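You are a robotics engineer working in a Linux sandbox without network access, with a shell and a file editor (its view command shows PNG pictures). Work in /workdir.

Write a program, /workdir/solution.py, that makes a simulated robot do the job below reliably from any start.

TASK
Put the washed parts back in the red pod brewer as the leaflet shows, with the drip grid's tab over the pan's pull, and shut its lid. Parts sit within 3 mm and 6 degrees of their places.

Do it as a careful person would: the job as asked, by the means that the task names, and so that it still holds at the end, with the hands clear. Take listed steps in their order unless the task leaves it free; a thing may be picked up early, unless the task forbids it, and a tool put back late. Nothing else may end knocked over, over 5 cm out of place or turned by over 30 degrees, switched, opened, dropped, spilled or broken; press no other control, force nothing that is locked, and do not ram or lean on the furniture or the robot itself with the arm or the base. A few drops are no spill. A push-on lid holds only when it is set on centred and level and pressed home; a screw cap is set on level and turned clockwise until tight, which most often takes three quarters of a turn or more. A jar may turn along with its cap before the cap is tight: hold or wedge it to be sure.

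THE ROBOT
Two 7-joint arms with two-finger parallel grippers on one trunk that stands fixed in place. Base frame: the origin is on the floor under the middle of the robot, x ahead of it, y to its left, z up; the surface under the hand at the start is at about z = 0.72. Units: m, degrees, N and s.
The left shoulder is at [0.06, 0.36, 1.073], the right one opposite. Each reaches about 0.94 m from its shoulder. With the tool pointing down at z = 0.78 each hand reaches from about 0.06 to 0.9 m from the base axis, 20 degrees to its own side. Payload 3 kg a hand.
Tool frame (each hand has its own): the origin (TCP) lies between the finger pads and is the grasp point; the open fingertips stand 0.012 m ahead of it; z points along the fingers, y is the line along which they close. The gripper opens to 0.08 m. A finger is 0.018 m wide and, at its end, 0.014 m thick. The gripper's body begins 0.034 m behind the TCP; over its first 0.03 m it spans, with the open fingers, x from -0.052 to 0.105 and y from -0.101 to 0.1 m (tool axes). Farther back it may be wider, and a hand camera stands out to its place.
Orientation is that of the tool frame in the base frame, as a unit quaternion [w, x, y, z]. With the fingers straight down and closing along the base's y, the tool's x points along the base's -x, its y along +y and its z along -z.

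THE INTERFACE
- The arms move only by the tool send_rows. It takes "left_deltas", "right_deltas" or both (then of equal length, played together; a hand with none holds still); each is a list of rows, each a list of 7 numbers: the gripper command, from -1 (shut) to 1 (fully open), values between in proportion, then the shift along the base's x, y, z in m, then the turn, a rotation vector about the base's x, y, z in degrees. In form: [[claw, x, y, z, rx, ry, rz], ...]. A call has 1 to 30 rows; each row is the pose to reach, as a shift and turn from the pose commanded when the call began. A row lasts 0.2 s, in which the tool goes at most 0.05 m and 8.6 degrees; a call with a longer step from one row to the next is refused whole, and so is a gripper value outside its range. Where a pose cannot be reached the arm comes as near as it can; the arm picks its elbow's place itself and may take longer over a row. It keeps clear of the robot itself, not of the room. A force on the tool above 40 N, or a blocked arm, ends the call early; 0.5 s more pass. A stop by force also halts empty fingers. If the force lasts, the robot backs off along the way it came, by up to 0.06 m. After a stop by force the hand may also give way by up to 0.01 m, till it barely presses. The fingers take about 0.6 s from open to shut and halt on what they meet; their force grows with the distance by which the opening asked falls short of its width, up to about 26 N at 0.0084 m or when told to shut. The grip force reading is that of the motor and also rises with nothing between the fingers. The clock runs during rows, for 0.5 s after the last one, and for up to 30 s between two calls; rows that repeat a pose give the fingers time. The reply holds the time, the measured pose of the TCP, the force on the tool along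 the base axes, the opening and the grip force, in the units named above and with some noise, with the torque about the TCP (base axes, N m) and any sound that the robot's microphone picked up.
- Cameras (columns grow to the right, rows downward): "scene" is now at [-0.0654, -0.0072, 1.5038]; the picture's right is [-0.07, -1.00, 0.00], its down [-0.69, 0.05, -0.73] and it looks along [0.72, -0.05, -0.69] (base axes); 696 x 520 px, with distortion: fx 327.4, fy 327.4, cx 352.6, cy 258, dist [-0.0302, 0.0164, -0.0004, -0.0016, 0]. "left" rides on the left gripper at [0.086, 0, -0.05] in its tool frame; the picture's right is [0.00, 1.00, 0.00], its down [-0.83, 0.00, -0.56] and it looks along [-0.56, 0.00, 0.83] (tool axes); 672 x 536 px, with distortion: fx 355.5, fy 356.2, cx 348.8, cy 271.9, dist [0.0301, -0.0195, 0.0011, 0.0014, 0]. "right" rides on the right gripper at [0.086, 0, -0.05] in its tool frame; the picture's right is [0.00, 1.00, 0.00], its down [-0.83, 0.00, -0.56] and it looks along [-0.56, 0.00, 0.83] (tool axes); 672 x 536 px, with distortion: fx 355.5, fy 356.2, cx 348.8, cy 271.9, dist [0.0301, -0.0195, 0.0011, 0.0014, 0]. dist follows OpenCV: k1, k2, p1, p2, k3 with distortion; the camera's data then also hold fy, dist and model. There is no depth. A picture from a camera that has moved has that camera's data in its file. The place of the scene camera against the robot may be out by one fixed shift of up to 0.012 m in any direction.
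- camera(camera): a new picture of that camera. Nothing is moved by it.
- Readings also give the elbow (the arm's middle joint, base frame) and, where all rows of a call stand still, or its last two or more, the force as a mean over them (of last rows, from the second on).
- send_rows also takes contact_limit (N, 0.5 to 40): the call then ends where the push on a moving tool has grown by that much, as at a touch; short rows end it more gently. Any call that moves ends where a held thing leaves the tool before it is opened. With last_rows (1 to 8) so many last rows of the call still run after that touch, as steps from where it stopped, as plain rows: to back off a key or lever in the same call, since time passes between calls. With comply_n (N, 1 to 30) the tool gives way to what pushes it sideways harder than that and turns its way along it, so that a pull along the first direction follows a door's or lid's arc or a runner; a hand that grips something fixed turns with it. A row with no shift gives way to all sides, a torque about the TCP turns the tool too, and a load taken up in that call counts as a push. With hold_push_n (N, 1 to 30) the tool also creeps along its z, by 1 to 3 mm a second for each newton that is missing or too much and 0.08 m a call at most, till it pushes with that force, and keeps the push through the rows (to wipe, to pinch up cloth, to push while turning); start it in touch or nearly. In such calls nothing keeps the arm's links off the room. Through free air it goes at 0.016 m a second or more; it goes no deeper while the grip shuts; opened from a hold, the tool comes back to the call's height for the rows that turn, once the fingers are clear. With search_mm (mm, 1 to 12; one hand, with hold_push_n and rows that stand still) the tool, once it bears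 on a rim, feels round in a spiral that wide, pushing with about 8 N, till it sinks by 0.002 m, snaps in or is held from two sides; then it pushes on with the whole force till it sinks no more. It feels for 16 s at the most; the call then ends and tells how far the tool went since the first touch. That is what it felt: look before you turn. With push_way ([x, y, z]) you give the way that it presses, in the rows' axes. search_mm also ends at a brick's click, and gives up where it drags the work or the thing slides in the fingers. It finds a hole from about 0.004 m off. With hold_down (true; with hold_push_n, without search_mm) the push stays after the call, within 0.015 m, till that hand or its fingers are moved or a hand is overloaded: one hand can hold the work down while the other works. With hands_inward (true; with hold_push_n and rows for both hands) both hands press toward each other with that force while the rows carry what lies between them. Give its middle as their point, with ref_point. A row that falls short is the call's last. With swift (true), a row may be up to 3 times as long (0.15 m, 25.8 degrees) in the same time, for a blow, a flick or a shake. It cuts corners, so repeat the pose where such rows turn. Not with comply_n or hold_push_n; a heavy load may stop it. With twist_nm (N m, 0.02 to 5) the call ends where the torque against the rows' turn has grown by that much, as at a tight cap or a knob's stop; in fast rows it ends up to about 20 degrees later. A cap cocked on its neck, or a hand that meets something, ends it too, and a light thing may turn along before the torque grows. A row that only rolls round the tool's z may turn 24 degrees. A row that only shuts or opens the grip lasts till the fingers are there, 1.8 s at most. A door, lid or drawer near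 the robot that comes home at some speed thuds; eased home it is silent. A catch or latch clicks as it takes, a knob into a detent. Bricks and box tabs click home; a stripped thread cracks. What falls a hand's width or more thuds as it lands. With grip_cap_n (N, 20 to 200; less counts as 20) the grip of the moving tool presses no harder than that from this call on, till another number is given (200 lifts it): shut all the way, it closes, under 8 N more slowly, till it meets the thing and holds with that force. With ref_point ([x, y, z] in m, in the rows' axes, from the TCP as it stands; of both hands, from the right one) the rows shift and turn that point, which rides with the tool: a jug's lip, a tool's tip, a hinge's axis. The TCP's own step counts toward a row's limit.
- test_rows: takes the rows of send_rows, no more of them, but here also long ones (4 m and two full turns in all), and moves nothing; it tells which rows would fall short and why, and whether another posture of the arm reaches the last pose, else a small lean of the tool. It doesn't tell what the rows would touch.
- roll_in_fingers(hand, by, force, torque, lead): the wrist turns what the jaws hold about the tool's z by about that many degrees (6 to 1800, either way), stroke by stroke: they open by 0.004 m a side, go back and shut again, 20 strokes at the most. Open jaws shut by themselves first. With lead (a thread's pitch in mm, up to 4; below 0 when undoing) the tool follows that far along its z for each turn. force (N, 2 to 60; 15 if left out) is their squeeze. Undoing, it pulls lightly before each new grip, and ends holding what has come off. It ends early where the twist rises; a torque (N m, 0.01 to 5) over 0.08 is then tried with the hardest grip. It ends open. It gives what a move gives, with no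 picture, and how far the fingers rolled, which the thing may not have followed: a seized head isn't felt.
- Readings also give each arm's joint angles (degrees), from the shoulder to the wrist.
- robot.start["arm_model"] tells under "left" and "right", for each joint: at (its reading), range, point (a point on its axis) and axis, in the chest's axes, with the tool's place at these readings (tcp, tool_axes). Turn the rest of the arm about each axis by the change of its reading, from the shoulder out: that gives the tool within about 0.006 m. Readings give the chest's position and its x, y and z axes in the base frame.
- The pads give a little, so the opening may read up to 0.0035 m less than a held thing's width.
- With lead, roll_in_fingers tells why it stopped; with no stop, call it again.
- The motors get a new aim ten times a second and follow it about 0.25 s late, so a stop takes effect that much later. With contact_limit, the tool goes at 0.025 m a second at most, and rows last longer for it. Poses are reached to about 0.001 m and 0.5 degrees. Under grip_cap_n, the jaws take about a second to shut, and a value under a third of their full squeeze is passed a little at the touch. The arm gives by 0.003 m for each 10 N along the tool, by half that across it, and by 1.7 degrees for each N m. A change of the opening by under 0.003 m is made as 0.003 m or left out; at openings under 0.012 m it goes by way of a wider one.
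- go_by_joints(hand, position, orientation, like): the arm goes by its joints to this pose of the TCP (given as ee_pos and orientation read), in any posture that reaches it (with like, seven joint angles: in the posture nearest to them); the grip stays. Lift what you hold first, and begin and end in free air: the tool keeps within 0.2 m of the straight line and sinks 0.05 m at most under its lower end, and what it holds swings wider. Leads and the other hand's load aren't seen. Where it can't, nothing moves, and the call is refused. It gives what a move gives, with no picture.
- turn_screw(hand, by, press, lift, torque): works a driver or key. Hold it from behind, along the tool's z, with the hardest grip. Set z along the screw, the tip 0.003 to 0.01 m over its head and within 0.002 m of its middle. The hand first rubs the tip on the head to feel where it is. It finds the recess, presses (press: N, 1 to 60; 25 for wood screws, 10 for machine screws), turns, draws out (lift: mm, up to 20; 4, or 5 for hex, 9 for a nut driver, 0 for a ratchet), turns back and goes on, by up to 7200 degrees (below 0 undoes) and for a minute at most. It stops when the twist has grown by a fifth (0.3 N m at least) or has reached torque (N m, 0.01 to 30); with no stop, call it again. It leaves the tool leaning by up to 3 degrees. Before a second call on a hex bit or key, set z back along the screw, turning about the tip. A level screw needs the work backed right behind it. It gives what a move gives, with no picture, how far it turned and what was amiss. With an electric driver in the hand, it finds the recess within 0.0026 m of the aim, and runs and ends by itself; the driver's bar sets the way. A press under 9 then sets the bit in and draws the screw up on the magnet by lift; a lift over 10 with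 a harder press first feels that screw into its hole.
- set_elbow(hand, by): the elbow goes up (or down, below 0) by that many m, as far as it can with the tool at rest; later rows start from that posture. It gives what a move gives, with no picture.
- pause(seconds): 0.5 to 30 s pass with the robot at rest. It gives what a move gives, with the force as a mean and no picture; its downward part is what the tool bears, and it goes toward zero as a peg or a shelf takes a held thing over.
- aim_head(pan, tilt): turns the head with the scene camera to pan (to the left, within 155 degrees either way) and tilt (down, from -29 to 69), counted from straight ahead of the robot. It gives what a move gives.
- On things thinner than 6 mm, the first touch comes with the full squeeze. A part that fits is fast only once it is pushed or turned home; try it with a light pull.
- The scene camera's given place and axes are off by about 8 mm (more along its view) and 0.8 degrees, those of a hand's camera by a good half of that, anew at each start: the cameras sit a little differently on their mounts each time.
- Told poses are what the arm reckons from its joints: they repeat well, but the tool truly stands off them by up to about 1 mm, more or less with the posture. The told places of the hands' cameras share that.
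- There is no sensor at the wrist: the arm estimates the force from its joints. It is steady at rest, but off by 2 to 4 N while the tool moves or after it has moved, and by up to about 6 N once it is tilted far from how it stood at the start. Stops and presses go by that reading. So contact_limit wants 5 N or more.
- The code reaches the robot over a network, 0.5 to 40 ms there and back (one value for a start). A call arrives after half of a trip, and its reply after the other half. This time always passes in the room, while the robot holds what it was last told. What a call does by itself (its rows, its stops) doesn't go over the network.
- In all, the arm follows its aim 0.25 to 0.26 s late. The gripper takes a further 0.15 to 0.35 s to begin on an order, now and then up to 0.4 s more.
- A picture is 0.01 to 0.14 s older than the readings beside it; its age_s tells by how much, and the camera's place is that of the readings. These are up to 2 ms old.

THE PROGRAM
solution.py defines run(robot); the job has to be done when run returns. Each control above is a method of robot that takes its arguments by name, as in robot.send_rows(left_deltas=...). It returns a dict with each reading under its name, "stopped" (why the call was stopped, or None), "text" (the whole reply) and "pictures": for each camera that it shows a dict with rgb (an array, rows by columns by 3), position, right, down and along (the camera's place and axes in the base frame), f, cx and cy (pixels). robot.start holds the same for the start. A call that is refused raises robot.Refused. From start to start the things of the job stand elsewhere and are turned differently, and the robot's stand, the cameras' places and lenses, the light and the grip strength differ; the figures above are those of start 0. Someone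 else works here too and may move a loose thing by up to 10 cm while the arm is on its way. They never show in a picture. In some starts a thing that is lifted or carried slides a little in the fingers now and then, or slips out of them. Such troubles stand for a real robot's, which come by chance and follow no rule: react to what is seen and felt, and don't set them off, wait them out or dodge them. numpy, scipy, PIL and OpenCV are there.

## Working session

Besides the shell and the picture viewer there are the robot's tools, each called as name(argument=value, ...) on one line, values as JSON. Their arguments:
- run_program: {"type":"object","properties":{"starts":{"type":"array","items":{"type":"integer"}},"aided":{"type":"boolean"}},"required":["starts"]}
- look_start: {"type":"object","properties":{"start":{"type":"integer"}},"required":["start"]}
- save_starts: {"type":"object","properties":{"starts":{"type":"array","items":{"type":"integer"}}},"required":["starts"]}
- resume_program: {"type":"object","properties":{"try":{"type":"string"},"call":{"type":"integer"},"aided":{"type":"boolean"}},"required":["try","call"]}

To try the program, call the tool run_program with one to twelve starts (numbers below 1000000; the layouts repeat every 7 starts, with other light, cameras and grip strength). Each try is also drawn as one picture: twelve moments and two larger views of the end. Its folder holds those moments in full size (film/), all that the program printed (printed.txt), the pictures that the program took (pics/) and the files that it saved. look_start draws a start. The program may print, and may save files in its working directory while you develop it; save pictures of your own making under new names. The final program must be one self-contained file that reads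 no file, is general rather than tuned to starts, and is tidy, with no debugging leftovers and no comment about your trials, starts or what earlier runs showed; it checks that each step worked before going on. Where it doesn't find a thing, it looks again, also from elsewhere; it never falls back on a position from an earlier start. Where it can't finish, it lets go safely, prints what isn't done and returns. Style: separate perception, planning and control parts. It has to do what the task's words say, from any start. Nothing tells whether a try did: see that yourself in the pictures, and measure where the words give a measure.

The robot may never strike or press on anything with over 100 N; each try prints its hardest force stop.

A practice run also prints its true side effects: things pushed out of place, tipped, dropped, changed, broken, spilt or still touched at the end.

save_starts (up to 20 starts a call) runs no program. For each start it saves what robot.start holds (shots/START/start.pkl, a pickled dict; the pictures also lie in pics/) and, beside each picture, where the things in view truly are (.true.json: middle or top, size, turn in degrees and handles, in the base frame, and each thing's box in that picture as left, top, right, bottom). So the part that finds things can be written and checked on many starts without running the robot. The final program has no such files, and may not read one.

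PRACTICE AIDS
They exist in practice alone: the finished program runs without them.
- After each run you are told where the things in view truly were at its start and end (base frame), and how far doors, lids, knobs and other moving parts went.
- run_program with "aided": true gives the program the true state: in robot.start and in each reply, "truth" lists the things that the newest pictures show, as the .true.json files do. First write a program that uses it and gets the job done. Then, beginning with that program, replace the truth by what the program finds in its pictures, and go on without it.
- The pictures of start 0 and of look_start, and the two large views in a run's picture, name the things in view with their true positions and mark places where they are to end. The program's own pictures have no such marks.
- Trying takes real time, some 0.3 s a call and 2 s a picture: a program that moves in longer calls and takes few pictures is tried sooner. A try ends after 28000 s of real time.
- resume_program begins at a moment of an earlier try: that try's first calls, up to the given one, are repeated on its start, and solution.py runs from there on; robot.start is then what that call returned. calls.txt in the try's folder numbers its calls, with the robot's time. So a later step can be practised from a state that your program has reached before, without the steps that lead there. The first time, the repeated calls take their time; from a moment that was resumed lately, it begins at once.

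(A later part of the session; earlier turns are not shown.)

```bash
cd /workdir && cat dev/build.sh && cat src/h_job.py
```

```text
cd /workdir; cat src/[a-y]_*.py > solution.py; [ "$1" = final ] || cat dev/hook.py $1 >> solution.py; python3 -m py_compile solution.py; rm -rf __pycache__
# ======================================================================================
# The job
# ======================================================================================

PARKING = (0.67, 0.44, 1.03, -20, 0)
LOOKOUTS = ((0.58, 0.26, 1.09, 0, -8), (0.60, 0.40, 1.06, -15, 0),
            (0.70, 0.26, 1.10, -45, -5), (0.52, 0.10, 1.12, 0, -14))
NUDGES = [(0, 0), (0, 0)] + [(r * np.cos(a), r * np.sin(a)) for r, first in ((0.0012, 0), (0.002, np.pi / 4))
                             for a in first + np.array([0, 2, 1, 3]) * np.pi / 2]
ATTEMPTS = 14


def lookout(side, x, y, z, heading, lean):
    return tool_pose((x, y * OUTWARD[side], z), heading * OUTWARD[side], lean)


class Job:
    def __init__(self, robot):
        self.arms = {side: Arm(robot, side) for side in OUTWARD}
        self.scene = Scene()
        self.surveyed = set()
        self.has_drawn_brewer = False

    # Getting about

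    def other(self, arm):
        return next(other for other in self.arms.values() if other is not arm)

    def space(self, arm):
        load = Body(arm.load.kind.shape, arm.load.hold) if arm.load else None
        return Space(arm.side, arm.gap, [*self.scene.bodies(), self.other(arm).hand()], self.scene.table, load)

    def travel(self, arm, goal):
        """An empty hand crosses the table above the tallest part, wherever that may be by now."""
        space = self.space(arm)
        if space.clearance(arm.tool) < 0.002:
            ways_out = [backed(arm.tool, 0.025), shift(z=0.025) @ arm.tool, shift(x=-0.025, z=0.005) @ arm.tool]
            arm.move(max(ways_out, key=space.clearance), 0.4)
        low = arm.load or np.linalg.norm((goal - arm.tool)[:2, 3]) < 0.04
        way = space.route(arm.tool, goal, 0.0 if low else self.scene.table + CROSSING)
        if way is None:
            raise Trouble(f"the {arm.side} arm has no free way")
        for waypoint in way:
            arm.move(waypoint, 0.7 if arm.load else 1.0)

    def park(self, arm, post=None):
        parking = lookout(arm.side, *PARKING)
        if arm.is_wound_up():
            try:
                self.travel(arm, parking)
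            except Trouble:
                arm.move(shift(z=max(self.scene.table + 0.4 - arm.tool[2, 3], 0)) @ arm.tool)
            arm.unwind(shift(z=max(arm.tool[2, 3] - parking[2, 3], 0)) @ parking)
        post = parking if post is None else post
        if gap_between(arm.tool, post)[0] > 0.01:
            self.travel(arm, post)

    def take_turn(self, side, post=None):
        """Returns this side's arm, with the other one parked or at `post`."""
        arm = self.arms[side]
        if arm.is_wound_up() or (post is not None and arm.tool[1, 3] * OUTWARD[side] < 0 and arm.tool[2, 3] > 0.9):
            self.park(arm)
        self.park(self.other(arm), post)
        return arm

    # Finding things

    def survey(self, side, attempt):
        """Finds the brewer, calibrates the hand's camera on it from several sides, and spots the parts."""
        scene = self.scene
        for arm in self.arms.values():
            if not self.surveyed and arm.tool[2, 3] < LOOKOUTS[0][2] - 0.005:
                arm.move(shift(z=LOOKOUTS[0][2] - arm.tool[2, 3]) @ arm.tool)
        arm = self.take_turn(side)
        arm.set_opening(0.08)
        self.travel(arm, lookout(side, *LOOKOUTS[attempt % len(LOOKOUTS)]))
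        views = [arm.look()]
        if (attempt or not self.surveyed) and not scene.guess_brewer(views[0]):
            raise Trouble("the brewer is not to be seen")
        for distance, heading, lean in ((0.33, -80, 8), (0.30, -45, 28), (0.33, 0, 12), (0.40, -25, -8)):
            self.travel(arm, vantage(side, scene, (0, 0, 0.11), distance, heading * OUTWARD[side], lean))
            views.append(arm.look())
        if not scene.calibrate(views, arm.calibration):
            arm.calibration = Calibration(arm.calibration.mount)
            raise Trouble("the pictures of the brewer do not agree")
        self.surveyed.add(side)
        for step in STEPS:
            if step.side == side:
                scene.spot(views[0], step.kind, (TABLE_AREA[0], sorted((0.0, 0.52 * OUTWARD[side]))))
        return True

    def check_brewer(self):
        """Measures the brewer afresh with a free hand's camera, in case it has been shifted."""
        arm = min(self.arms.values(), key=lambda arm: (bool(arm.load), arm.tool[2, 3]))
        other = self.other(arm)
        if not other.load:
            self.park(other)
        for place in LOOKOUTS[:3]:
            self.travel(arm, lookout(arm.side, *place))
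            if self.scene.track_brewer(arm.look(), [other.hand()]):
                return
        raise Trouble("the brewer is nowhere to be seen")

    def search(self, step, attempt):
        """Looks for a part on the table and in its place: from the lookouts, then closely at what might be it."""
        scene, first = self.scene, attempt // 2 % len(LOOKOUTS)
        scene.hunches = []
        for side in sorted(OUTWARD, key=lambda name: name != step.side):
            arm = self.take_turn(side)
            arm.set_opening(0.08)
            for place in LOOKOUTS[first:] + LOOKOUTS[:first]:
                self.travel(arm, lookout(side, *place))
                view = arm.look()
                scene.review(view, step.kind)
                if scene.locate(view, step):
                    return True
            for frame in leading([hunch[1:] for hunch in scene.hunches if hunch[0] is step.kind], 2, 0.04):
                for tool in close_views(side, scene, apply(frame, step.kind.middle)):
                    self.travel(arm, tool)
                    if scene.spot(arm.look(), step.kind, around(frame)):
                        return True
        return False

    def sight(self, arm, kind, tolerance):
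        """Measures the part that the hand is about to take; returns the view if it is where it was."""
        before, view = self.scene.loose[kind], arm.look()
        self.scene.review(view, kind)
        if not self.scene.follow(view, kind):
            del self.scene.loose[kind]
            raise Moved(f"the {kind.name} is no longer where it was")
        distance, angle = gap_between(before, self.scene.loose[kind])
        if distance > tolerance or angle > 6:
            raise Moved(f"the {kind.name} has been moved")
        return view

    def measure(self, arm):
        """Measures the held part against the brewer in a new picture; returns the part's pose."""
        load, scene = arm.load, self.scene
        held, scenery = Body(load.kind.shape, arm.tool @ load.hold), []
        if STEP_OF[load.kind].thin:
            view, scenery = self.other(arm).look(), [arm.hand()]
            scene.tie_to_brewer(view, [held, *scenery])
        else:
            view = arm.look()
            scene.tie_brewer_to(view, [held])
        load.measure(view, arm.tool, scene.bodies() + scenery)
        return arm.tool @ load.hold

    # Handling parts

    def pick(self, arm, transfer):
        scene, kind, grip = self.scene, transfer.kind, transfer.grip
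        scene.loose[kind] = transfer.frame
        above = backed(transfer.tool, STAND_OFF)
        self.travel(arm, shift(z=max(scene.table + CROSSING - above[2, 3], 0.03)) @ above)
        arm.set_opening(grip.opening)
        views = [self.sight(arm, kind, 0.01)]
        self.travel(arm, backed(scene.loose[kind] @ grip.approach, STAND_OFF))
        views.append(self.sight(arm, kind, 0.005))
        frame = scene.loose[kind]
        _, frame = fitted(views, kind, frame, ON_TABLE, scene.bodies(kind), pose(frame[:3, 3]), (4, 2.5))
        tool = frame @ grip.approach
        arm.move(backed(tool, 0.028))
        if arm.feel(tool):
            arm.move(backed(tool, STAND_OFF), 0.5)
            raise Moved(f"the fingers met something at the {kind.name}")
        if not arm.grasp(grip.width):
            arm.set_opening(grip.opening)
            arm.move(backed(tool, STAND_OFF), 0.5)
            raise Moved(f"the fingers missed the {kind.name}")
        del scene.loose[kind]
        miss = inverse(arm.tool) @ tool
        arm.load = Load(kind, grip, shift(y=-miss[1, 3]) @ miss @ inverse(grip.tool), frame)
        arm.move(shift(z=0.02) @ arm.tool, 0.5)

    def let_go(self, arm):
        load, arm.load = arm.load, None
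        arm.set_opening(load.grip.opening - 0.003)
        arm.move(backed(arm.tool, STAND_OFF), 0.5)

    def set_down(self, arm, frame):
        kind = arm.load.kind
        self.travel(arm, shift(z=HOVER) @ frame @ inverse(arm.load.hold))
        if not STEP_OF[kind].thin:
            self.measure(arm)
            arm.move(shift(z=HOVER) @ frame @ inverse(arm.load.hold), 0.5)
        if not arm.feel(shift(z=0.01) @ frame @ inverse(arm.load.hold)):
            arm.feel(shift(z=-0.0005) @ frame @ inverse(arm.load.hold))
        self.scene.loose[kind] = frame
        self.let_go(arm)

    def empty_hands(self):
        for arm in [arm for arm in self.arms.values() if arm.load]:
            load = arm.load
            for hold in (load.hold, inverse(load.grip.tool)):
                load.hold = hold
                grip = Grip(inverse(hold), load.grip.width, 0.016)
                stop = setting_down(STEP_OF[load.kind], arm.side, grip, self.scene)
                if stop is not None:
                    break
            self.set_down(arm, load.origin if stop is None else stop)

    def draw_brewer(self, goal):
        """Pulls the brewer a little nearer by one of its rails."""
        arm, scene = self.take_turn("right"), self.scene
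        arm.set_opening(RAIL.opening)
        self.travel(arm, backed(scene.brewer @ RAIL.tool, STAND_OFF))
        scene.tie_brewer_to(arm.look())
        try:
            arm.move(backed(scene.brewer @ RAIL.tool, 0.028))
            if arm.feel(scene.brewer @ RAIL.tool) or not arm.grasp(RAIL.width):
                raise Trouble("the fingers missed the brewer's rail")
            self.has_drawn_brewer = True
            arm.feel(goal @ RAIL.tool, 30)
            scene.brewer = goal
        finally:
            arm.set_opening(RAIL.opening)
            arm.move(backed(arm.tool, STAND_OFF), 0.5)
        self.check_brewer()

    def line_up(self, arm, step, offset):
        """Brings the held part to an offset from its place, by sight."""
        for _ in range(4):
            frame = self.measure(arm)
            goal = self.scene.place(step) @ offset
            error = to_twist(inverse(goal) @ frame)
            askew = np.degrees(np.linalg.norm(error[3:] if step.kind.period else error[3:5])) > 0.5
            if not askew and np.linalg.norm(error[:2]) < 0.0007 and abs(error[2]) < 0.002:
                return
            self.check_hold(arm, step)
            before = arm.tool
            if arm.feel(goal @ inverse(arm.load.hold) if askew else pose(goal[:3, 3] - frame[:3, 3]) @ before, 10):
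                arm.move(before, 0.3)
                raise Trouble(f"the {step.kind.name} met something on its way in")

    def check_hold(self, arm, step):
        """Makes sure that the hand still fits to the brewer, as the part now sits in the fingers."""
        space = Space(arm.side, arm.gap, self.scene.bodies(), self.scene.table)
        place = shift(z=0.002) @ self.scene.place(step)
        if min(space.clearance(place @ offset @ inverse(arm.load.hold)) for offset in step.way[1:]) < 0.0003:
            raise Trouble(f"the {step.kind.name} has turned too far in the fingers")

    def put_in(self, arm, step):
        scene = self.scene
        self.check_hold(arm, step)
        self.travel(arm, scene.place(step) @ step.way[0] @ inverse(arm.load.hold))
        for nudge in NUDGES:
            way = [shift(*nudge) @ offset for offset in step.way[1:]]
            self.line_up(arm, step, way[0])
            trail = []
            for offset in way[1:]:
                trail.append(arm.tool)
                met = arm.feel(scene.place(step) @ offset @ inverse(arm.load.hold))
                frame = self.measure(arm)
                if met and gap_between(frame, scene.place(step) @ offset)[0] > 0.0025:
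                    break
            if step.is_home(scene, frame, step.snug + 0.0015):
                scene.seated[step.kind] = inverse(scene.brewer) @ scene.place(step)
                return self.let_go(arm)
            for waypoint in reversed(trail):
                arm.move(waypoint, 0.3)
        raise Trouble(f"the {step.kind.name} does not go in")

    def tamp(self, arm, step):
        """Pushes a part home with the fingertips."""
        tips, edge = step.grips[0].tool[:3, :3], np.array([0.009, 0, 0.012])
        tool = self.scene.place(step) @ pose(step.top - tips @ edge, tips)
        arm.set_opening(step.apart)
        arm.move(shift(z=step.snug + 0.008) @ tool)
        arm.feel(shift(z=-0.0045) @ tool)
        touching = arm.tool[2, 3] - tool[2, 3] > -0.0035
        for force in (12, 22, 30) if touching else ():
            arm.press(-UP, force)
            if arm.tool[2, 3] - tool[2, 3] < 0.0007:
                break
        arm.move(shift(z=0.022) @ arm.tool, 0.5)
        arm.move(backed(arm.tool, 0.03))
        arm.set_opening(0.06)

    def confirm(self, arm, step):
        """Measures a part that has been let go in its place."""
        kind, scene = step.kind, self.scene
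        views, scenery = [arm.look()], scene.bodies(kind)
        scene.tie_brewer_to(views[0])
        if step.thin:
            views.append(self.other(arm).look())
            scene.tie_to_brewer(views[1], [arm.hand()])
        quality, frame = fitted(views, kind, scene.place(step), ANYHOW, scenery)
        if quality > 0.45 and step.is_home(scene, frame, 0.0025):
            scene.seated[kind] = inverse(scene.brewer) @ fitted(views, kind, scene.place(step), IN_PLACE, scenery)[1]
            return True
        del scene.seated[kind]
        raise Trouble(f"the {kind.name} does not sit right")

    def fit_part(self, step, attempt):
        """One move toward having a step done; returns whether it is."""
        scene = self.scene
        nearer = None if scene.seated or self.has_drawn_brewer else plan_drawing(scene)
        if nearer is not None:
            self.draw_brewer(nearer)
        post = side_view(scene) if step.thin else None
        for other in STEPS:
            if other.kind not in (*scene.loose, *scene.seated) and not self.search(other, attempt) and other is step:
                raise Hopeless(f"the {step.kind.name} is nowhere to be seen")
        if step.kind in scene.seated:
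            arm = self.take_turn(step.side, post)
            self.travel(arm, backed(scene.place(step) @ step.grips[0].tool, STAND_OFF))
        else:
            transfer = plan_transfer(step, scene, attempt // 3)
            if transfer is None:
                del scene.loose[step.kind]
                raise Moved(f"no hand can get at the {step.kind.name}")
            arm = self.take_turn(transfer.side, post if transfer.stop is None else None)
            self.pick(arm, transfer)
            if transfer.stop is not None:
                self.set_down(arm, transfer.stop)
                return False
            self.put_in(arm, step)
        if step.top:
            self.tamp(arm, step)
        return self.confirm(arm, step)

    # The lid

    def lid_is_shut(self, arm):
        for heading in (-75, -55, -90):
            self.travel(arm, lid_view(self.scene, heading))
            view = arm.look()
            if self.scene.track_brewer(view) and self.scene.read_lid(view):
                return self.scene.lid < 1.5
        raise Trouble("the lid cannot be made out")

    def shut_lid(self, attempt):
        """Leads the lid down by its handle and presses it home; returns whether it is shut."""
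        arm, scene = self.take_turn("left"), self.scene
        arm.set_opening(0.06)
        if self.lid_is_shut(arm):
            return True
        tool = lid_tool(scene, scene.lid)
        self.travel(arm, backed(tool, 0.03))
        try:
            if arm.feel(tool):
                raise Trouble("the fingers met something at the lid")
            if not arm.grasp(HANDLE_WIDTH):
                raise Trouble("the fingers missed the lid's handle")
            for end, pace, limit in ((55, 2.0, 25), (8, 2.0, 25), (-1, 0.4, 8)):
                angles = np.arange(end, scene.lid, pace)[::-1]
                if len(angles) and arm.follow([lid_tool(scene, angle) for angle in angles[-29:]], limit):
                    scene.lid = lid_angle(scene, arm.tool)
                    break
                scene.lid = max(min(end, scene.lid), 0)
            if scene.lid < 8:
                arm.press(-UP, min(15 + 10 * attempt, 30))
        finally:
            arm.set_opening(0.06)
            arm.move(backed(arm.tool, 0.05))
        return self.lid_is_shut(arm)

    # The whole

    def insist(self, action, *subject):
        """Repeats an action till it reports success, and takes stock after each setback."""
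        unsettled = False
        for attempt in range(ATTEMPTS):
            try:
                if unsettled and len(self.surveyed) == len(self.arms):
                    self.check_brewer()
                    self.empty_hands()
                unsettled = False
                if action(*subject, attempt):
                    return
            except Trouble as trouble:
                print(f"Setback: {trouble}.")
                unsettled = not isinstance(trouble, Moved)
        raise Hopeless("too many setbacks")

    def withdraw(self):
        """Sets down whatever is still held and takes both hands clear."""
        for action in (self.empty_hands, self.empty_hands, *(partial(self.park, arm) for arm in self.arms.values())):
            try:
                action()
            except Trouble as trouble:
                print(f"While withdrawing: {trouble}.")

    def run(self):
        try:
            for side in ("right", "left"):
                self.insist(self.survey, side)
            for step in STEPS:
                self.insist(self.fit_part, step)
            self.insist(self.shut_lid)
            print("All parts are in place and the lid is shut.")
        except Hopeless as reason:
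            missing = [f"the {step.kind.name} is not in" for step in STEPS if step.kind not in self.scene.seated]
            print(f"Stopping, since {reason}. Not done: {', '.join(missing + ['the lid is not shut'])}.")
        finally:
            self.withdraw()


def run(robot):
    Job(robot).run()
```

```bash
cd /workdir && sed -i 's/np.array(\[0, 2, 1, 3\])/np.array([1, 3, 0, 2])/' src/h_job.py && sed -n 8,10p src/h_job.py && bash dev/build.sh final && awk 'length>120' solution.py | head; grep -n -i -E "truth|hook|pkl|open\(|debug|trial|start [0-9]" solution.py | head; wc -l solution.py; cp -r src dev/src_v6
```

```text
NUDGES = [(0, 0), (0, 0)] + [(r * np.cos(a), r * np.sin(a)) for r, first in ((0.0012, 0), (0.002, np.pi / 4))
                             for a in first + np.array([1, 3, 0, 2]) * np.pi / 2]
ATTEMPTS = 14
2002 solution.py
```

run_program(starts=[3001,3002,3003,3004,3005,3006,3007,3008,3009,3010,3011,3012])

```text
start 3001: the program ran to its end; ended at 535 s after 260 calls; force stops 0; side effects: none; picture: runs/044_start3001/film.png
truly, at the start (base frame, m): red pod brewer middle [0.704, -0.041, 0.833], turned -74.0 degrees; pod holder middle [0.632, 0.13, 0.752], turned -78.0 degrees; slim water tank middle [0.868, -0.406, 0.8], turned -82.0 degrees; water filter middle [0.666, -0.281, 0.793], turned -121.0 degrees; tank cover middle [0.775, -0.283, 0.733], turned -26.0 degrees; black drip pan middle [0.648, 0.262, 0.733], turned -104.0 degrees; drip grid middle [0.83, 0.17, 0.73], turned -73.0 degrees; red pod brewer lid middle [0.723, 0.002, 0.992], turned to 105.0 degrees (shut 0.0, open 105.0)
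truly, at the end (base frame, m): red pod brewer middle [0.701, -0.041, 0.833], turned -74.0 degrees; slim water tank middle [0.755, -0.086, 0.812], turned -74.0 degrees; water filter middle [0.755, -0.085, 0.809], turned -66.0 degrees; tank cover middle [0.756, -0.086, 0.898], turned 106.0 degrees; black drip pan middle [0.627, -0.026, 0.745], turned -74.0 degrees; drip grid middle [0.64, -0.023, 0.762], turned -74.0 degrees; red pod brewer lid middle [0.656, -0.017, 0.939], turned to -0.0 degrees (shut 0.0, open 105.0)
truly, parts that move: red pod brewer lid turns from 0 (shut) to 105 (open) degrees: 105 at the start, -0 to 105 on the way, -0 at the end
Setback: the water filter slipped out of the fingers.
Setback: the water filter slipped out of the fingers.
Setback: the pod holder slipped out of the fingers.
All parts are in place and the lid is shut.

start 3002: the program ran to its end; ended at 413 s after 208 calls; force stops 0; side effects: none; picture: runs/044_start3002/film.png
truly, at the start (base frame, m): red pod brewer middle [0.684, -0.066, 0.833], turned -71.0 degrees; pod holder middle [0.701, 0.114, 0.752], turned -90.0 degrees; slim water tank middle [0.728, -0.404, 0.8], turned -83.0 degrees; water filter middle [0.724, -0.275, 0.793], turned -65.0 degrees; tank cover middle [0.843, -0.29, 0.733], turned -10.0 degrees; black drip pan middle [0.632, 0.22, 0.733], turned -85.0 degrees; drip grid middle [0.826, 0.32, 0.73], turned -94.0 degrees; red pod brewer lid middle [0.701, -0.022, 0.992], turned to 105.0 degrees (shut 0.0, open 105.0)
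truly, at the end (base frame, m): red pod brewer middle [0.682, -0.066, 0.833], turned -70.0 degrees; slim water tank middle [0.739, -0.106, 0.812], turned -70.0 degrees; water filter middle [0.739, -0.106, 0.809], turned -2.0 degrees; tank cover middle [0.74, -0.106, 0.898], turned 110.0 degrees; black drip pan middle [0.607, -0.054, 0.745], turned -70.0 degrees; drip grid middle [0.619, -0.049, 0.762], turned -70.0 degrees; red pod brewer lid middle [0.635, -0.044, 0.939], turned to -0.0 degrees (shut 0.0, open 105.0)
truly, parts that move: red pod brewer lid turns from 0 (shut) to 105 (open) degrees: 105 at the start, 0 to 105 on the way, -0 at the end
All parts are in place and the lid is shut.

start 3003: the program ran to its end; ended at 452 s after 229 calls; force stops 0; side effects: none; picture: runs/044_start3003/film.png
truly, at the start (base frame, m): red pod brewer middle [0.713, -0.042, 0.833], turned -75.0 degrees; pod holder middle [0.706, 0.12, 0.752], turned -86.0 degrees; slim water tank middle [0.731, -0.411, 0.8], turned -80.0 degrees; water filter middle [0.627, -0.216, 0.793], turned -94.0 degrees; tank cover middle [0.784, -0.245, 0.733], turned 18.0 degrees; black drip pan middle [0.634, 0.218, 0.733], turned -91.0 degrees; drip grid middle [0.854, 0.172, 0.73], turned -89.0 degrees; red pod brewer lid middle [0.733, 0.0, 0.992], turned to 105.0 degrees (shut 0.0, open 105.0)
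truly, at the end (base frame, m): red pod brewer middle [0.71, -0.041, 0.833], turned -75.0 degrees; slim water tank middle [0.764, -0.087, 0.812], turned -75.0 degrees; water filter middle [0.765, -0.087, 0.809], turned -30.0 degrees; tank cover middle [0.764, -0.087, 0.898], turned 105.0 degrees; black drip pan middle [0.636, -0.024, 0.745], turned -75.0 degrees; drip grid middle [0.649, -0.02, 0.762], turned -75.0 degrees; pod brewer leaflet middle [1.025, 0.346, 0.853], turned -90.0 degrees; red pod brewer lid middle [0.665, -0.016, 0.939], turned to -0.0 degrees (shut 0.0, open 105.0)
truly, parts that move: red pod brewer lid turns from 0 (shut) to 105 (open) degrees: 105 at the start, -0 to 105 on the way, -0 at the end
All parts are in place and the lid is shut.

start 3004: the program ran to its end; ended at 427 s after 224 calls; force stops 0; side effects: none; picture: runs/044_start3004/film.png
truly, at the start (base frame, m): red pod brewer middle [0.728, -0.026, 0.833], turned -96.0 degrees; pod holder middle [0.601, 0.131, 0.752], turned -106.0 degrees; slim water tank middle [0.862, -0.385, 0.8], turned -93.0 degrees; water filter middle [0.625, -0.242, 0.793], turned -53.0 degrees; tank cover middle [0.739, -0.252, 0.733], turned 19.0 degrees; black drip pan middle [0.672, 0.265, 0.733], turned -47.0 degrees; drip grid middle [0.841, 0.191, 0.73], turned -114.0 degrees; red pod brewer lid middle [0.762, 0.007, 0.992], turned to 105.0 degrees (shut 0.0, open 105.0)
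truly, at the end (base frame, m): red pod brewer middle [0.726, -0.024, 0.833], turned -96.0 degrees; slim water tank middle [0.761, -0.086, 0.812], turned -96.0 degrees; water filter middle [0.761, -0.086, 0.809], turned -14.0 degrees; tank cover middle [0.76, -0.085, 0.898], turned 84.0 degrees; black drip pan middle [0.664, 0.019, 0.745], turned -96.0 degrees; drip grid middle [0.677, 0.018, 0.762], turned -96.0 degrees; red pod brewer lid middle [0.694, 0.015, 0.939], turned to -0.0 degrees (shut 0.0, open 105.0)
truly, parts that move: red pod brewer lid turns from 0 (shut) to 105 (open) degrees: 105 at the start, 0 to 105 on the way, -0 at the end
Setback: the pod holder has been moved.
All parts are in place and the lid is shut.

start 3005: the program ran to its end; ended at 636 s after 332 calls; force stops 0; side effects: none; picture: runs/044_start3005/film.png
truly, at the start (base frame, m): red pod brewer middle [0.679, -0.072, 0.833], turned -102.0 degrees; pod holder middle [0.588, 0.085, 0.752], turned -95.0 degrees; slim water tank middle [0.896, -0.402, 0.8], turned -109.0 degrees; water filter middle [0.643, -0.306, 0.793], turned -77.0 degrees; tank cover middle [0.759, -0.269, 0.733], turned 14.0 degrees; black drip pan middle [0.739, 0.191, 0.733], turned -99.0 degrees; drip grid middle [0.833, 0.331, 0.73], turned -62.0 degrees; red pod brewer lid middle [0.716, -0.043, 0.992], turned to 105.0 degrees (shut 0.0, open 105.0)
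truly, at the end (base frame, m): red pod brewer middle [0.676, -0.071, 0.833], turned -102.0 degrees; slim water tank middle [0.704, -0.135, 0.812], turned -101.0 degrees; water filter middle [0.705, -0.135, 0.809], turned -46.0 degrees; tank cover middle [0.705, -0.135, 0.898], turned -101.0 degrees; black drip pan middle [0.617, -0.023, 0.745], turned -102.0 degrees; drip grid middle [0.631, -0.026, 0.762], turned -102.0 degrees; red pod brewer lid middle [0.647, -0.028, 0.939], turned to -0.0 degrees (shut 0.0, open 105.0)
truly, parts that move: red pod brewer lid turns from 0 (shut) to 105 (open) degrees: 105 at the start, -0 to 105 on the way, -0 at the end
Setback: the pod holder slipped out of the fingers.
Setback: the drip pan has been moved.
Setback: the drip pan slipped out of the fingers.
All parts are in place and the lid is shut.

start 3006: the program ran to its end; ended at 539 s after 274 calls; force stops 0; side effects: none; picture: runs/044_start3006/film.png
truly, at the start (base frame, m): red pod brewer middle [0.695, -0.084, 0.833], turned -98.0 degrees; pod holder middle [0.621, 0.108, 0.752], turned -101.0 degrees; slim water tank middle [0.725, -0.427, 0.8], turned -71.0 degrees; water filter middle [0.663, -0.326, 0.793], turned -111.0 degrees; tank cover middle [0.839, -0.3, 0.733], turned 5.0 degrees; black drip pan middle [0.764, 0.122, 0.733], turned -104.0 degrees; drip grid middle [0.894, 0.28, 0.73], turned -85.0 degrees; red pod brewer lid middle [0.73, -0.053, 0.992], turned to 105.0 degrees (shut 0.0, open 105.0)
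truly, at the end (base frame, m): red pod brewer middle [0.692, -0.084, 0.833], turned -98.0 degrees; slim water tank middle [0.724, -0.147, 0.812], turned -98.0 degrees; water filter middle [0.724, -0.147, 0.809], turned -71.0 degrees; tank cover middle [0.725, -0.147, 0.898], turned 82.0 degrees; black drip pan middle [0.631, -0.04, 0.745], turned -98.0 degrees; drip grid middle [0.644, -0.042, 0.762], turned -98.0 degrees; red pod brewer lid middle [0.66, -0.043, 0.939], turned to -0.0 degrees (shut 0.0, open 105.0)
truly, parts that move: red pod brewer lid turns from 0 (shut) to 105 (open) degrees: 105 at the start, -0 to 105 on the way, -0 at the end
Setback: the water filter slipped out of the fingers.
Setback: the tank cover slipped out of the fingers.
Setback: the tank cover slipped out of the fingers.
Setback: the tank cover is no longer where it was.
Setback: the pod holder slipped out of the fingers.
All parts are in place and the lid is shut.

start 3007: the program ran to its end; ended at 452 s after 231 calls; force stops 0; side effects: none; picture: runs/044_start3007/film.png
truly, at the start (base frame, m): red pod brewer middle [0.714, -0.038, 0.833], turned -78.0 degrees; pod holder middle [0.733, 0.121, 0.752], turned -91.0 degrees; slim water tank middle [0.835, -0.437, 0.8], turned -80.0 degrees; water filter middle [0.717, -0.214, 0.793], turned -69.0 degrees; tank cover middle [0.915, -0.229, 0.733], turned -3.0 degrees; black drip pan middle [0.679, 0.223, 0.733], turned -91.0 degrees; drip grid middle [0.84, 0.257, 0.73], turned -65.0 degrees; red pod brewer lid middle [0.736, 0.004, 0.992], turned to 105.0 degrees (shut 0.0, open 105.0)
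truly, at the end (base frame, m): red pod brewer middle [0.713, -0.038, 0.833], turned -78.0 degrees; slim water tank middle [0.764, -0.086, 0.812], turned -78.0 degrees; water filter middle [0.764, -0.086, 0.809], turned -13.0 degrees; tank cover middle [0.764, -0.086, 0.898], turned -78.0 degrees; black drip pan middle [0.64, -0.017, 0.745], turned -78.0 degrees; drip grid middle [0.653, -0.015, 0.762], turned -78.0 degrees; red pod brewer lid middle [0.669, -0.01, 0.939], turned to -0.0 degrees (shut 0.0, open 105.0)
truly, parts that move: red pod brewer lid turns from 0 (shut) to 105 (open) degrees: 105 at the start, -0 to 105 on the way, -0 at the end
Setback: the right arm has no free way.
Setback: the right arm has no free way.
Setback: the right arm has no free way.
Setback: the right arm has no free way.
All parts are in place and the lid is shut.

start 3008: the program ran to its end; ended at 525 s after 262 calls; force stops 0; side effects: none; picture: runs/044_start3008/film.png
truly, at the start (base frame, m): red pod brewer middle [0.704, -0.041, 0.833], turned -74.0 degrees; pod holder middle [0.632, 0.13, 0.752], turned -78.0 degrees; slim water tank middle [0.868, -0.406, 0.8], turned -82.0 degrees; water filter middle [0.666, -0.281, 0.793], turned -121.0 degrees; tank cover middle [0.775, -0.283, 0.733], turned -26.0 degrees; black drip pan middle [0.648, 0.262, 0.733], turned -104.0 degrees; drip grid middle [0.83, 0.17, 0.73], turned -73.0 degrees; red pod brewer lid middle [0.723, 0.002, 0.992], turned to 105.0 degrees (shut 0.0, open 105.0)
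truly, at the end (base frame, m): red pod brewer middle [0.702, -0.041, 0.833], turned -74.0 degrees; slim water tank middle [0.756, -0.085, 0.812], turned -74.0 degrees; water filter middle [0.757, -0.085, 0.809], turned -64.0 degrees; tank cover middle [0.756, -0.085, 0.898], turned 106.0 degrees; black drip pan middle [0.628, -0.024, 0.745], turned -74.0 degrees; drip grid middle [0.641, -0.021, 0.762], turned -74.0 degrees; red pod brewer lid middle [0.657, -0.016, 0.939], turned to -0.0 degrees (shut 0.0, open 105.0)
truly, parts that move: red pod brewer lid turns from 0 (shut) to 105 (open) degrees: 105 at the start, 0 to 105 on the way, -0 at the end
Setback: the drip grid slipped out of the fingers.
Setback: the pod holder slipped out of the fingers.
All parts are in place and the lid is shut.

start 3009: the program ran to its end; ended at 449 s after 232 calls; force stops 0; side effects: none; picture: runs/044_start3009/film.png
truly, at the start (base frame, m): red pod brewer middle [0.684, -0.066, 0.833], turned -71.0 degrees; pod holder middle [0.701, 0.114, 0.752], turned -90.0 degrees; slim water tank middle [0.728, -0.404, 0.8], turned -83.0 degrees; water filter middle [0.724, -0.275, 0.793], turned -65.0 degrees; tank cover middle [0.843, -0.29, 0.733], turned -10.0 degrees; black drip pan middle [0.632, 0.22, 0.733], turned -85.0 degrees; drip grid middle [0.826, 0.32, 0.73], turned -94.0 degrees; red pod brewer lid middle [0.701, -0.022, 0.992], turned to 105.0 degrees (shut 0.0, open 105.0)
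truly, at the end (base frame, m): red pod brewer middle [0.681, -0.066, 0.833], turned -70.0 degrees; slim water tank middle [0.739, -0.107, 0.812], turned -70.0 degrees; water filter middle [0.739, -0.106, 0.809], turned 1.0 degrees; tank cover middle [0.74, -0.106, 0.898], turned 110.0 degrees; black drip pan middle [0.606, -0.056, 0.745], turned -70.0 degrees; drip grid middle [0.619, -0.05, 0.762], turned -70.0 degrees; red pod brewer lid middle [0.634, -0.045, 0.939], turned to -0.0 degrees (shut 0.0, open 105.0)
truly, parts that move: red pod brewer lid turns from 0 (shut) to 105 (open) degrees: 105 at the start, -0 to 105 on the way, -0 at the end
All parts are in place and the lid is shut.

start 3010: the program ran to its end; ended at 444 s after 219 calls; force stops 0; side effects: none; picture: runs/044_start3010/film.png
truly, at the start (base frame, m): red pod brewer middle [0.713, -0.042, 0.833], turned -75.0 degrees; pod holder middle [0.706, 0.12, 0.752], turned -86.0 degrees; slim water tank middle [0.731, -0.411, 0.8], turned -80.0 degrees; water filter middle [0.627, -0.216, 0.793], turned -94.0 degrees; tank cover middle [0.784, -0.245, 0.733], turned 18.0 degrees; black drip pan middle [0.634, 0.218, 0.733], turned -91.0 degrees; drip grid middle [0.854, 0.172, 0.73], turned -89.0 degrees; red pod brewer lid middle [0.733, 0.0, 0.992], turned to 105.0 degrees (shut 0.0, open 105.0)
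truly, at the end (base frame, m): red pod brewer middle [0.711, -0.042, 0.833], turned -75.0 degrees; slim water tank middle [0.765, -0.088, 0.812], turned -75.0 degrees; water filter middle [0.766, -0.088, 0.809], turned -36.0 degrees; tank cover middle [0.764, -0.087, 0.898], turned 105.0 degrees; black drip pan middle [0.638, -0.024, 0.745], turned -75.0 degrees; drip grid middle [0.651, -0.02, 0.762], turned -75.0 degrees; pod brewer leaflet middle [1.025, 0.346, 0.853], turned -90.0 degrees; red pod brewer lid middle [0.667, -0.016, 0.939], turned to -0.0 degrees (shut 0.0, open 105.0)
truly, parts that move: red pod brewer lid turns from 0 (shut) to 105 (open) degrees: 105 at the start, -0 to 105 on the way, -0 at the end
All parts are in place and the lid is shut.

start 3011: the program ran to its end; ended at 457 s after 246 calls; force stops 0; side effects: none; picture: runs/044_start3011/film.png
truly, at the start (base frame, m): red pod brewer middle [0.728, -0.026, 0.833], turned -96.0 degrees; pod holder middle [0.601, 0.131, 0.752], turned -106.0 degrees; slim water tank middle [0.862, -0.385, 0.8], turned -93.0 degrees; water filter middle [0.625, -0.242, 0.793], turned -53.0 degrees; tank cover middle [0.739, -0.252, 0.733], turned 19.0 degrees; black drip pan middle [0.672, 0.265, 0.733], turned -47.0 degrees; drip grid middle [0.841, 0.191, 0.73], turned -114.0 degrees; red pod brewer lid middle [0.762, 0.007, 0.992], turned to 105.0 degrees (shut 0.0, open 105.0)
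truly, at the end (base frame, m): red pod brewer middle [0.725, -0.025, 0.833], turned -96.0 degrees; slim water tank middle [0.76, -0.086, 0.812], turned -96.0 degrees; water filter middle [0.76, -0.087, 0.81], turned -14.0 degrees; tank cover middle [0.76, -0.086, 0.898], turned 84.0 degrees; black drip pan middle [0.663, 0.019, 0.745], turned -96.0 degrees; drip grid middle [0.676, 0.017, 0.762], turned -96.0 degrees; red pod brewer lid middle [0.692, 0.015, 0.939], turned to 0.0 degrees (shut 0.0, open 105.0)
truly, parts that move: red pod brewer lid turns from 0 (shut) to 105 (open) degrees: 105 at the start, -0 to 105 on the way, 0 at the end
Setback: the drip grid has been moved.
All parts are in place and the lid is shut.

start 3012: the program ran to its end; ended at 695 s after 349 calls; force stops 0; side effects: none; picture: runs/044_start3012/film.png
truly, at the start (base frame, m): red pod brewer middle [0.679, -0.072, 0.833], turned -102.0 degrees; pod holder middle [0.588, 0.085, 0.752], turned -95.0 degrees; slim water tank middle [0.896, -0.402, 0.8], turned -109.0 degrees; water filter middle [0.643, -0.306, 0.793], turned -77.0 degrees; tank cover middle [0.759, -0.269, 0.733], turned 14.0 degrees; black drip pan middle [0.739, 0.191, 0.733], turned -99.0 degrees; drip grid middle [0.833, 0.331, 0.73], turned -62.0 degrees; red pod brewer lid middle [0.716, -0.043, 0.992], turned to 105.0 degrees (shut 0.0, open 105.0)
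truly, at the end (base frame, m): red pod brewer middle [0.748, -0.095, 0.833], turned -105.0 degrees; slim water tank middle [0.772, -0.162, 0.812], turned -105.0 degrees; water filter middle [0.772, -0.163, 0.809], turned -47.0 degrees; tank cover middle [0.773, -0.162, 0.898], turned -105.0 degrees; black drip pan middle [0.693, -0.043, 0.745], turned -105.0 degrees; drip grid middle [0.706, -0.046, 0.762], turned -105.0 degrees; red pod brewer lid middle [0.721, -0.051, 0.939], turned to -0.0 degrees (shut 0.0, open 105.0)
truly, parts that move: red pod brewer lid turns from 0 (shut) to 105 (open) degrees: 105 at the start, -0 to 105 on the way, -0 at the end
Setback: the pictures of the brewer do not agree.
Setback: the drip pan slipped out of the fingers.
Setback: the tank cover slipped out of the fingers.
Setback: the pod holder slipped out of the fingers.
All parts are in place and the lid is shut.
```

```bash
cd /workdir && ls runs/044_start3001 && cat dev/chk.py | head -60; sed -n 1,200p src/c_parts.py
```

```text
calls.txt
film
film.png
pics
printed.txt
solution.py
"""relative end poses from the last truth in each run"""
import sys,glob,pickle,re,numpy as np
for run in sorted(glob.glob('runs/'+sys.argv[1]+'_*'),key=lambda r:int(r.split('start')[1])):
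    t=open(run+'/log.txt').read()
    tries=[(k.split()[-1],len(re.findall('TRY '+k,t))) for k in ('drip pan','drip grid','water tank','water filter','tank cover','pod holder')]
    errs=[np.abs(np.array(m.split(),float)).max() for m in re.findall(r'ERR \[([^\]]*)\]',t)]
    print(run[9:],' '.join(f'{k}:{n}' for k,n in tries if n!=1),'maxERR',max(errs,default=0),'stops',len(re.findall('<<stop',t)),'unwind',t.count('UNWIND'),'lid',re.findall(r'lid read \w+ (\S+)',t),'heard',re.findall(r"heard[^\]]*",t)[:3])
# Each thing's frame has its origin under its middle, x toward the brewer's back, y to its left.

def brewer_shape():
    shape = Shape(0.005)
    shape.box(both(0.1047), both(0.0557), (0, 0.012), "black", 0.0035)                # base
    shape.box((0.0011, 0.1017), both(0.0497), (0.003, 0.1997), "red", 0.0075)         # column
    shape.box((-0.0768, 0.006), both(0.0449), (0.1482, 0.1997), "red")                # head
    shape.box((-0.0729, 0.002), both(0.0403), (0.141, 0.1482), "black")
    shape.ring_mark((-0.0351, 0, 0.1997), 0.0258, "black", "red")                     # well
    for sign in (1, -1):
        shape.box((-0.0926, 0.001), (sign * 0.049, sign * 0.0534), (0.012, 0.0217), "black", 0.001)    # rail
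        shape.box((0.0094, 0.0244), (sign * 0.0334, sign * 0.0408), (0.1997, 0.2258), "red", 0.002)    # hinge
    shape.box((-0.0187, 0.0988), (-0.1277, -0.05), (0, 0.012), "black", 0.0035)       # tank seat
    return shape.walls((-0.0152, 0.0952), (-0.1242, -0.0633), (0.012, 0.0252), 0.0022, "black").done()


def lid_shape():
    """In the hinge's frame, shut."""
    shape = Shape().box((-0.0943, -0.0148), both(0.0451), (-0.001, 0.0052), "black", 0.0025)
    shape.box((-0.0943, -0.091), both(0.0451), (-0.0193, 0.002), "black", 0.001)
    for sign in (1, -1):
        shape.box((-0.0943, -0.0148), (sign * 0.042, sign * 0.0451), (-0.0193, 0.002), "black", 0.001)
    shape.box((-0.016, -0.0036), both(0.032), (-0.001, 0.0052), "black", outline=False)
    return shape.box((-0.1162, -0.0943), both(0.0218), (-0.0021, 0.0045), "steel", 0.002).done()


def pan_shape():
    shape = Shape().walls(both(0.0546), both(0.0472), (0, 0.0254), 0.0023, "black")
    shape.box(both(0.0546), both(0.0472), (0, 0.002), "black", outline=False)
    return shape.box((-0.0796, -0.0526), both(0.0154), (0.0079, 0.0236), "black", 0.003).done()


def grid_shape():
    shape = Shape().box(both(0.0514), both(0.0437), (0, 0.0028), "steel")
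    shape.box((-0.0505, -0.0455), both(0.016), (0.0028, 0.0195), "steel", 0.001)
    for y, (sign, x) in itertools.product(np.linspace(-0.035, 0.035, 8), ((-1, -0.040), (1, 0.045))):
        side = y + sign * 0.0017
        shape.line_mark((-0.040, side, 0.0028), (0.045, side, 0.0028), (0, sign, 0), "shade", "steel")
        shape.line_mark((x, y - 0.0017, 0.0028), (x, y + 0.0017, 0.0028), (sign, 0, 0), "shade", "steel")
    return shape.done()


def tank_shape(with_rim=False):
    x, y, z = both(0.0519), both(0.0268), (0, 0.1602)
    shape = Shape().box_edges(x, y, z, 0.004, 0.0015).walls(x, y, z, 0.003, "glass", outline=False)
    shape.spacing = 0.0015
    for side in y if with_rim else ():
        shape.line_mark((-0.048, side, 0.1597), (0.048, side, 0.1597), UP, "glass", "pane", (0, np.sign(side), 0))
    return shape.box(x, y, (0, 0.004), "glass", outline=False).done()


def filter_shape():
    shape = Shape(0.002).cylinder(0.0161, (0, 0.0113), "cream", 0.0018).cylinder(0.0161, (0.0113, 0.0285), "slate")
    shape.cylinder(0.0161, (0.0285, 0.0405), "cream", 0.002).cylinder(0.0115, (0.0365, 0.0462), "cream", 0.0005)
    return shape.cylinder(0.0049, (0.0462, 0.1253), "blue").cylinder(0.010, (0.1253, 0.1461), "blue", 0.0022).done()


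def cover_shape():
    shape = Shape().box(both(0.0527), both(0.0278), (0.008, 0.0118), "black", 0.0015)
    shape.box(both(0.048), both(0.022), (0, 0.010), "black", 0.002)
    return shape.box(both(0.0237), both(0.0055), (0.009, 0.027), "black", 0.002).done()


def holder_shape():
    shape = Shape(0.002).cylinder(0.0254, (0.008, 0.0641), "cream", 0.0006).bowl(0.0245, 0.010, 0.012, "black")
    return shape.band_mark(0.0254, 0.008, "black", "cream").ring_mark((0, 0, 0.0641), 0.0213, "shade", "cream").done()


def tones(colours, table=COLOURS["table"]):
    """How much brighter and how much bluer than the table colours are, as logarithms."""
    relative = np.log(colours + 0.06) - np.log(np.float32(table) + 0.06)
    return relative @ np.float32((0.3, 0.5, 0.2)), relative[..., 2] - relative[..., 0]


# Shades in which one kind of thing stands out; a step of 1 is a clear edge.

def by_darkness(bright, blue):
    return np.clip(bright, -1.4, 0) / 0.5


def by_blackness(bright, blue):
    return np.clip(bright - 2 * np.minimum(blue + 0.2, 0), -1.3, -0.3) / 0.5


def by_greyness(bright, blue):
    return np.clip(bright, -1.0, 0.4) / 0.14


def by_tint(bright, blue):
    return np.clip(blue, 0.02, 0.25) / 0.07


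def by_blueness(bright, blue):
    return np.clip(blue, 0.2, 1.0) / 0.4 + np.clip(bright, -1.0, -0.3) / -0.6


class Kind:
    """A kind of thing. It looks the same after a turn of `period` degrees (0: after any turn).

    `falls` are the ways in which it may tip over; `rests` are its poses on a level, upright first.
    """

    def __init__(self, name, shape, period, shades, falls=()):
        self.name, self.shape, self.period, self.shades = name, shape, period, shades
        self.middle = shape.bounds.mean(axis=0)
        tipped = [turn(*fall) @ shift(*-self.middle) for fall in falls]
        self.rests = [np.eye(4)] + [shift(z=-Body(shape, frame).lowest()) @ frame for frame in tipped]

    def period_at(self, frame):
        """The turn about the vertical after which it looks the same in this pose."""
        return self.period if abs(frame[2, 2]) > 0.9 else 360


BREWER = Kind("brewer", brewer_shape(), 360, [by_darkness])
LID = Kind("lid", lid_shape(), 360, [by_blackness])
PAN = Kind("drip pan", pan_shape(), 360, [by_blackness])
GRID = Kind("drip grid", grid_shape(), 360, [by_greyness])
TANK = Kind("water tank", tank_shape(), 180, [by_tint, by_greyness], [("x", 90), ("y", 90)])
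FILTER = Kind("water filter", filter_shape(), 0, [by_blueness, by_greyness], [("y", 93.3)])
COVER = Kind("tank cover", cover_shape(), 180, [by_blackness])
HOLDER = Kind("pod holder", holder_shape(), 0, [by_greyness], [("y", 90), ("y", 36), ("y", 180)])

# From the hand that holds it, the tank's near rim shows clearly as well.
HELD_TANK = Kind("water tank", tank_shape(with_rim=True), 180, TANK.shades)

HINGE = shift(0.017, 0, 0.219)
LID_OPEN = 105.0
HANDLE, HANDLE_WIDTH = (-0.112, 0, 0.001), 0.044
TABLE_HEIGHT = 0.72
TABLE_AREA = ((0.52, 1.0), (-0.6, 0.52))
BREWER_AREA = ((0.58, 0.86), (-0.2, 0.16))
```

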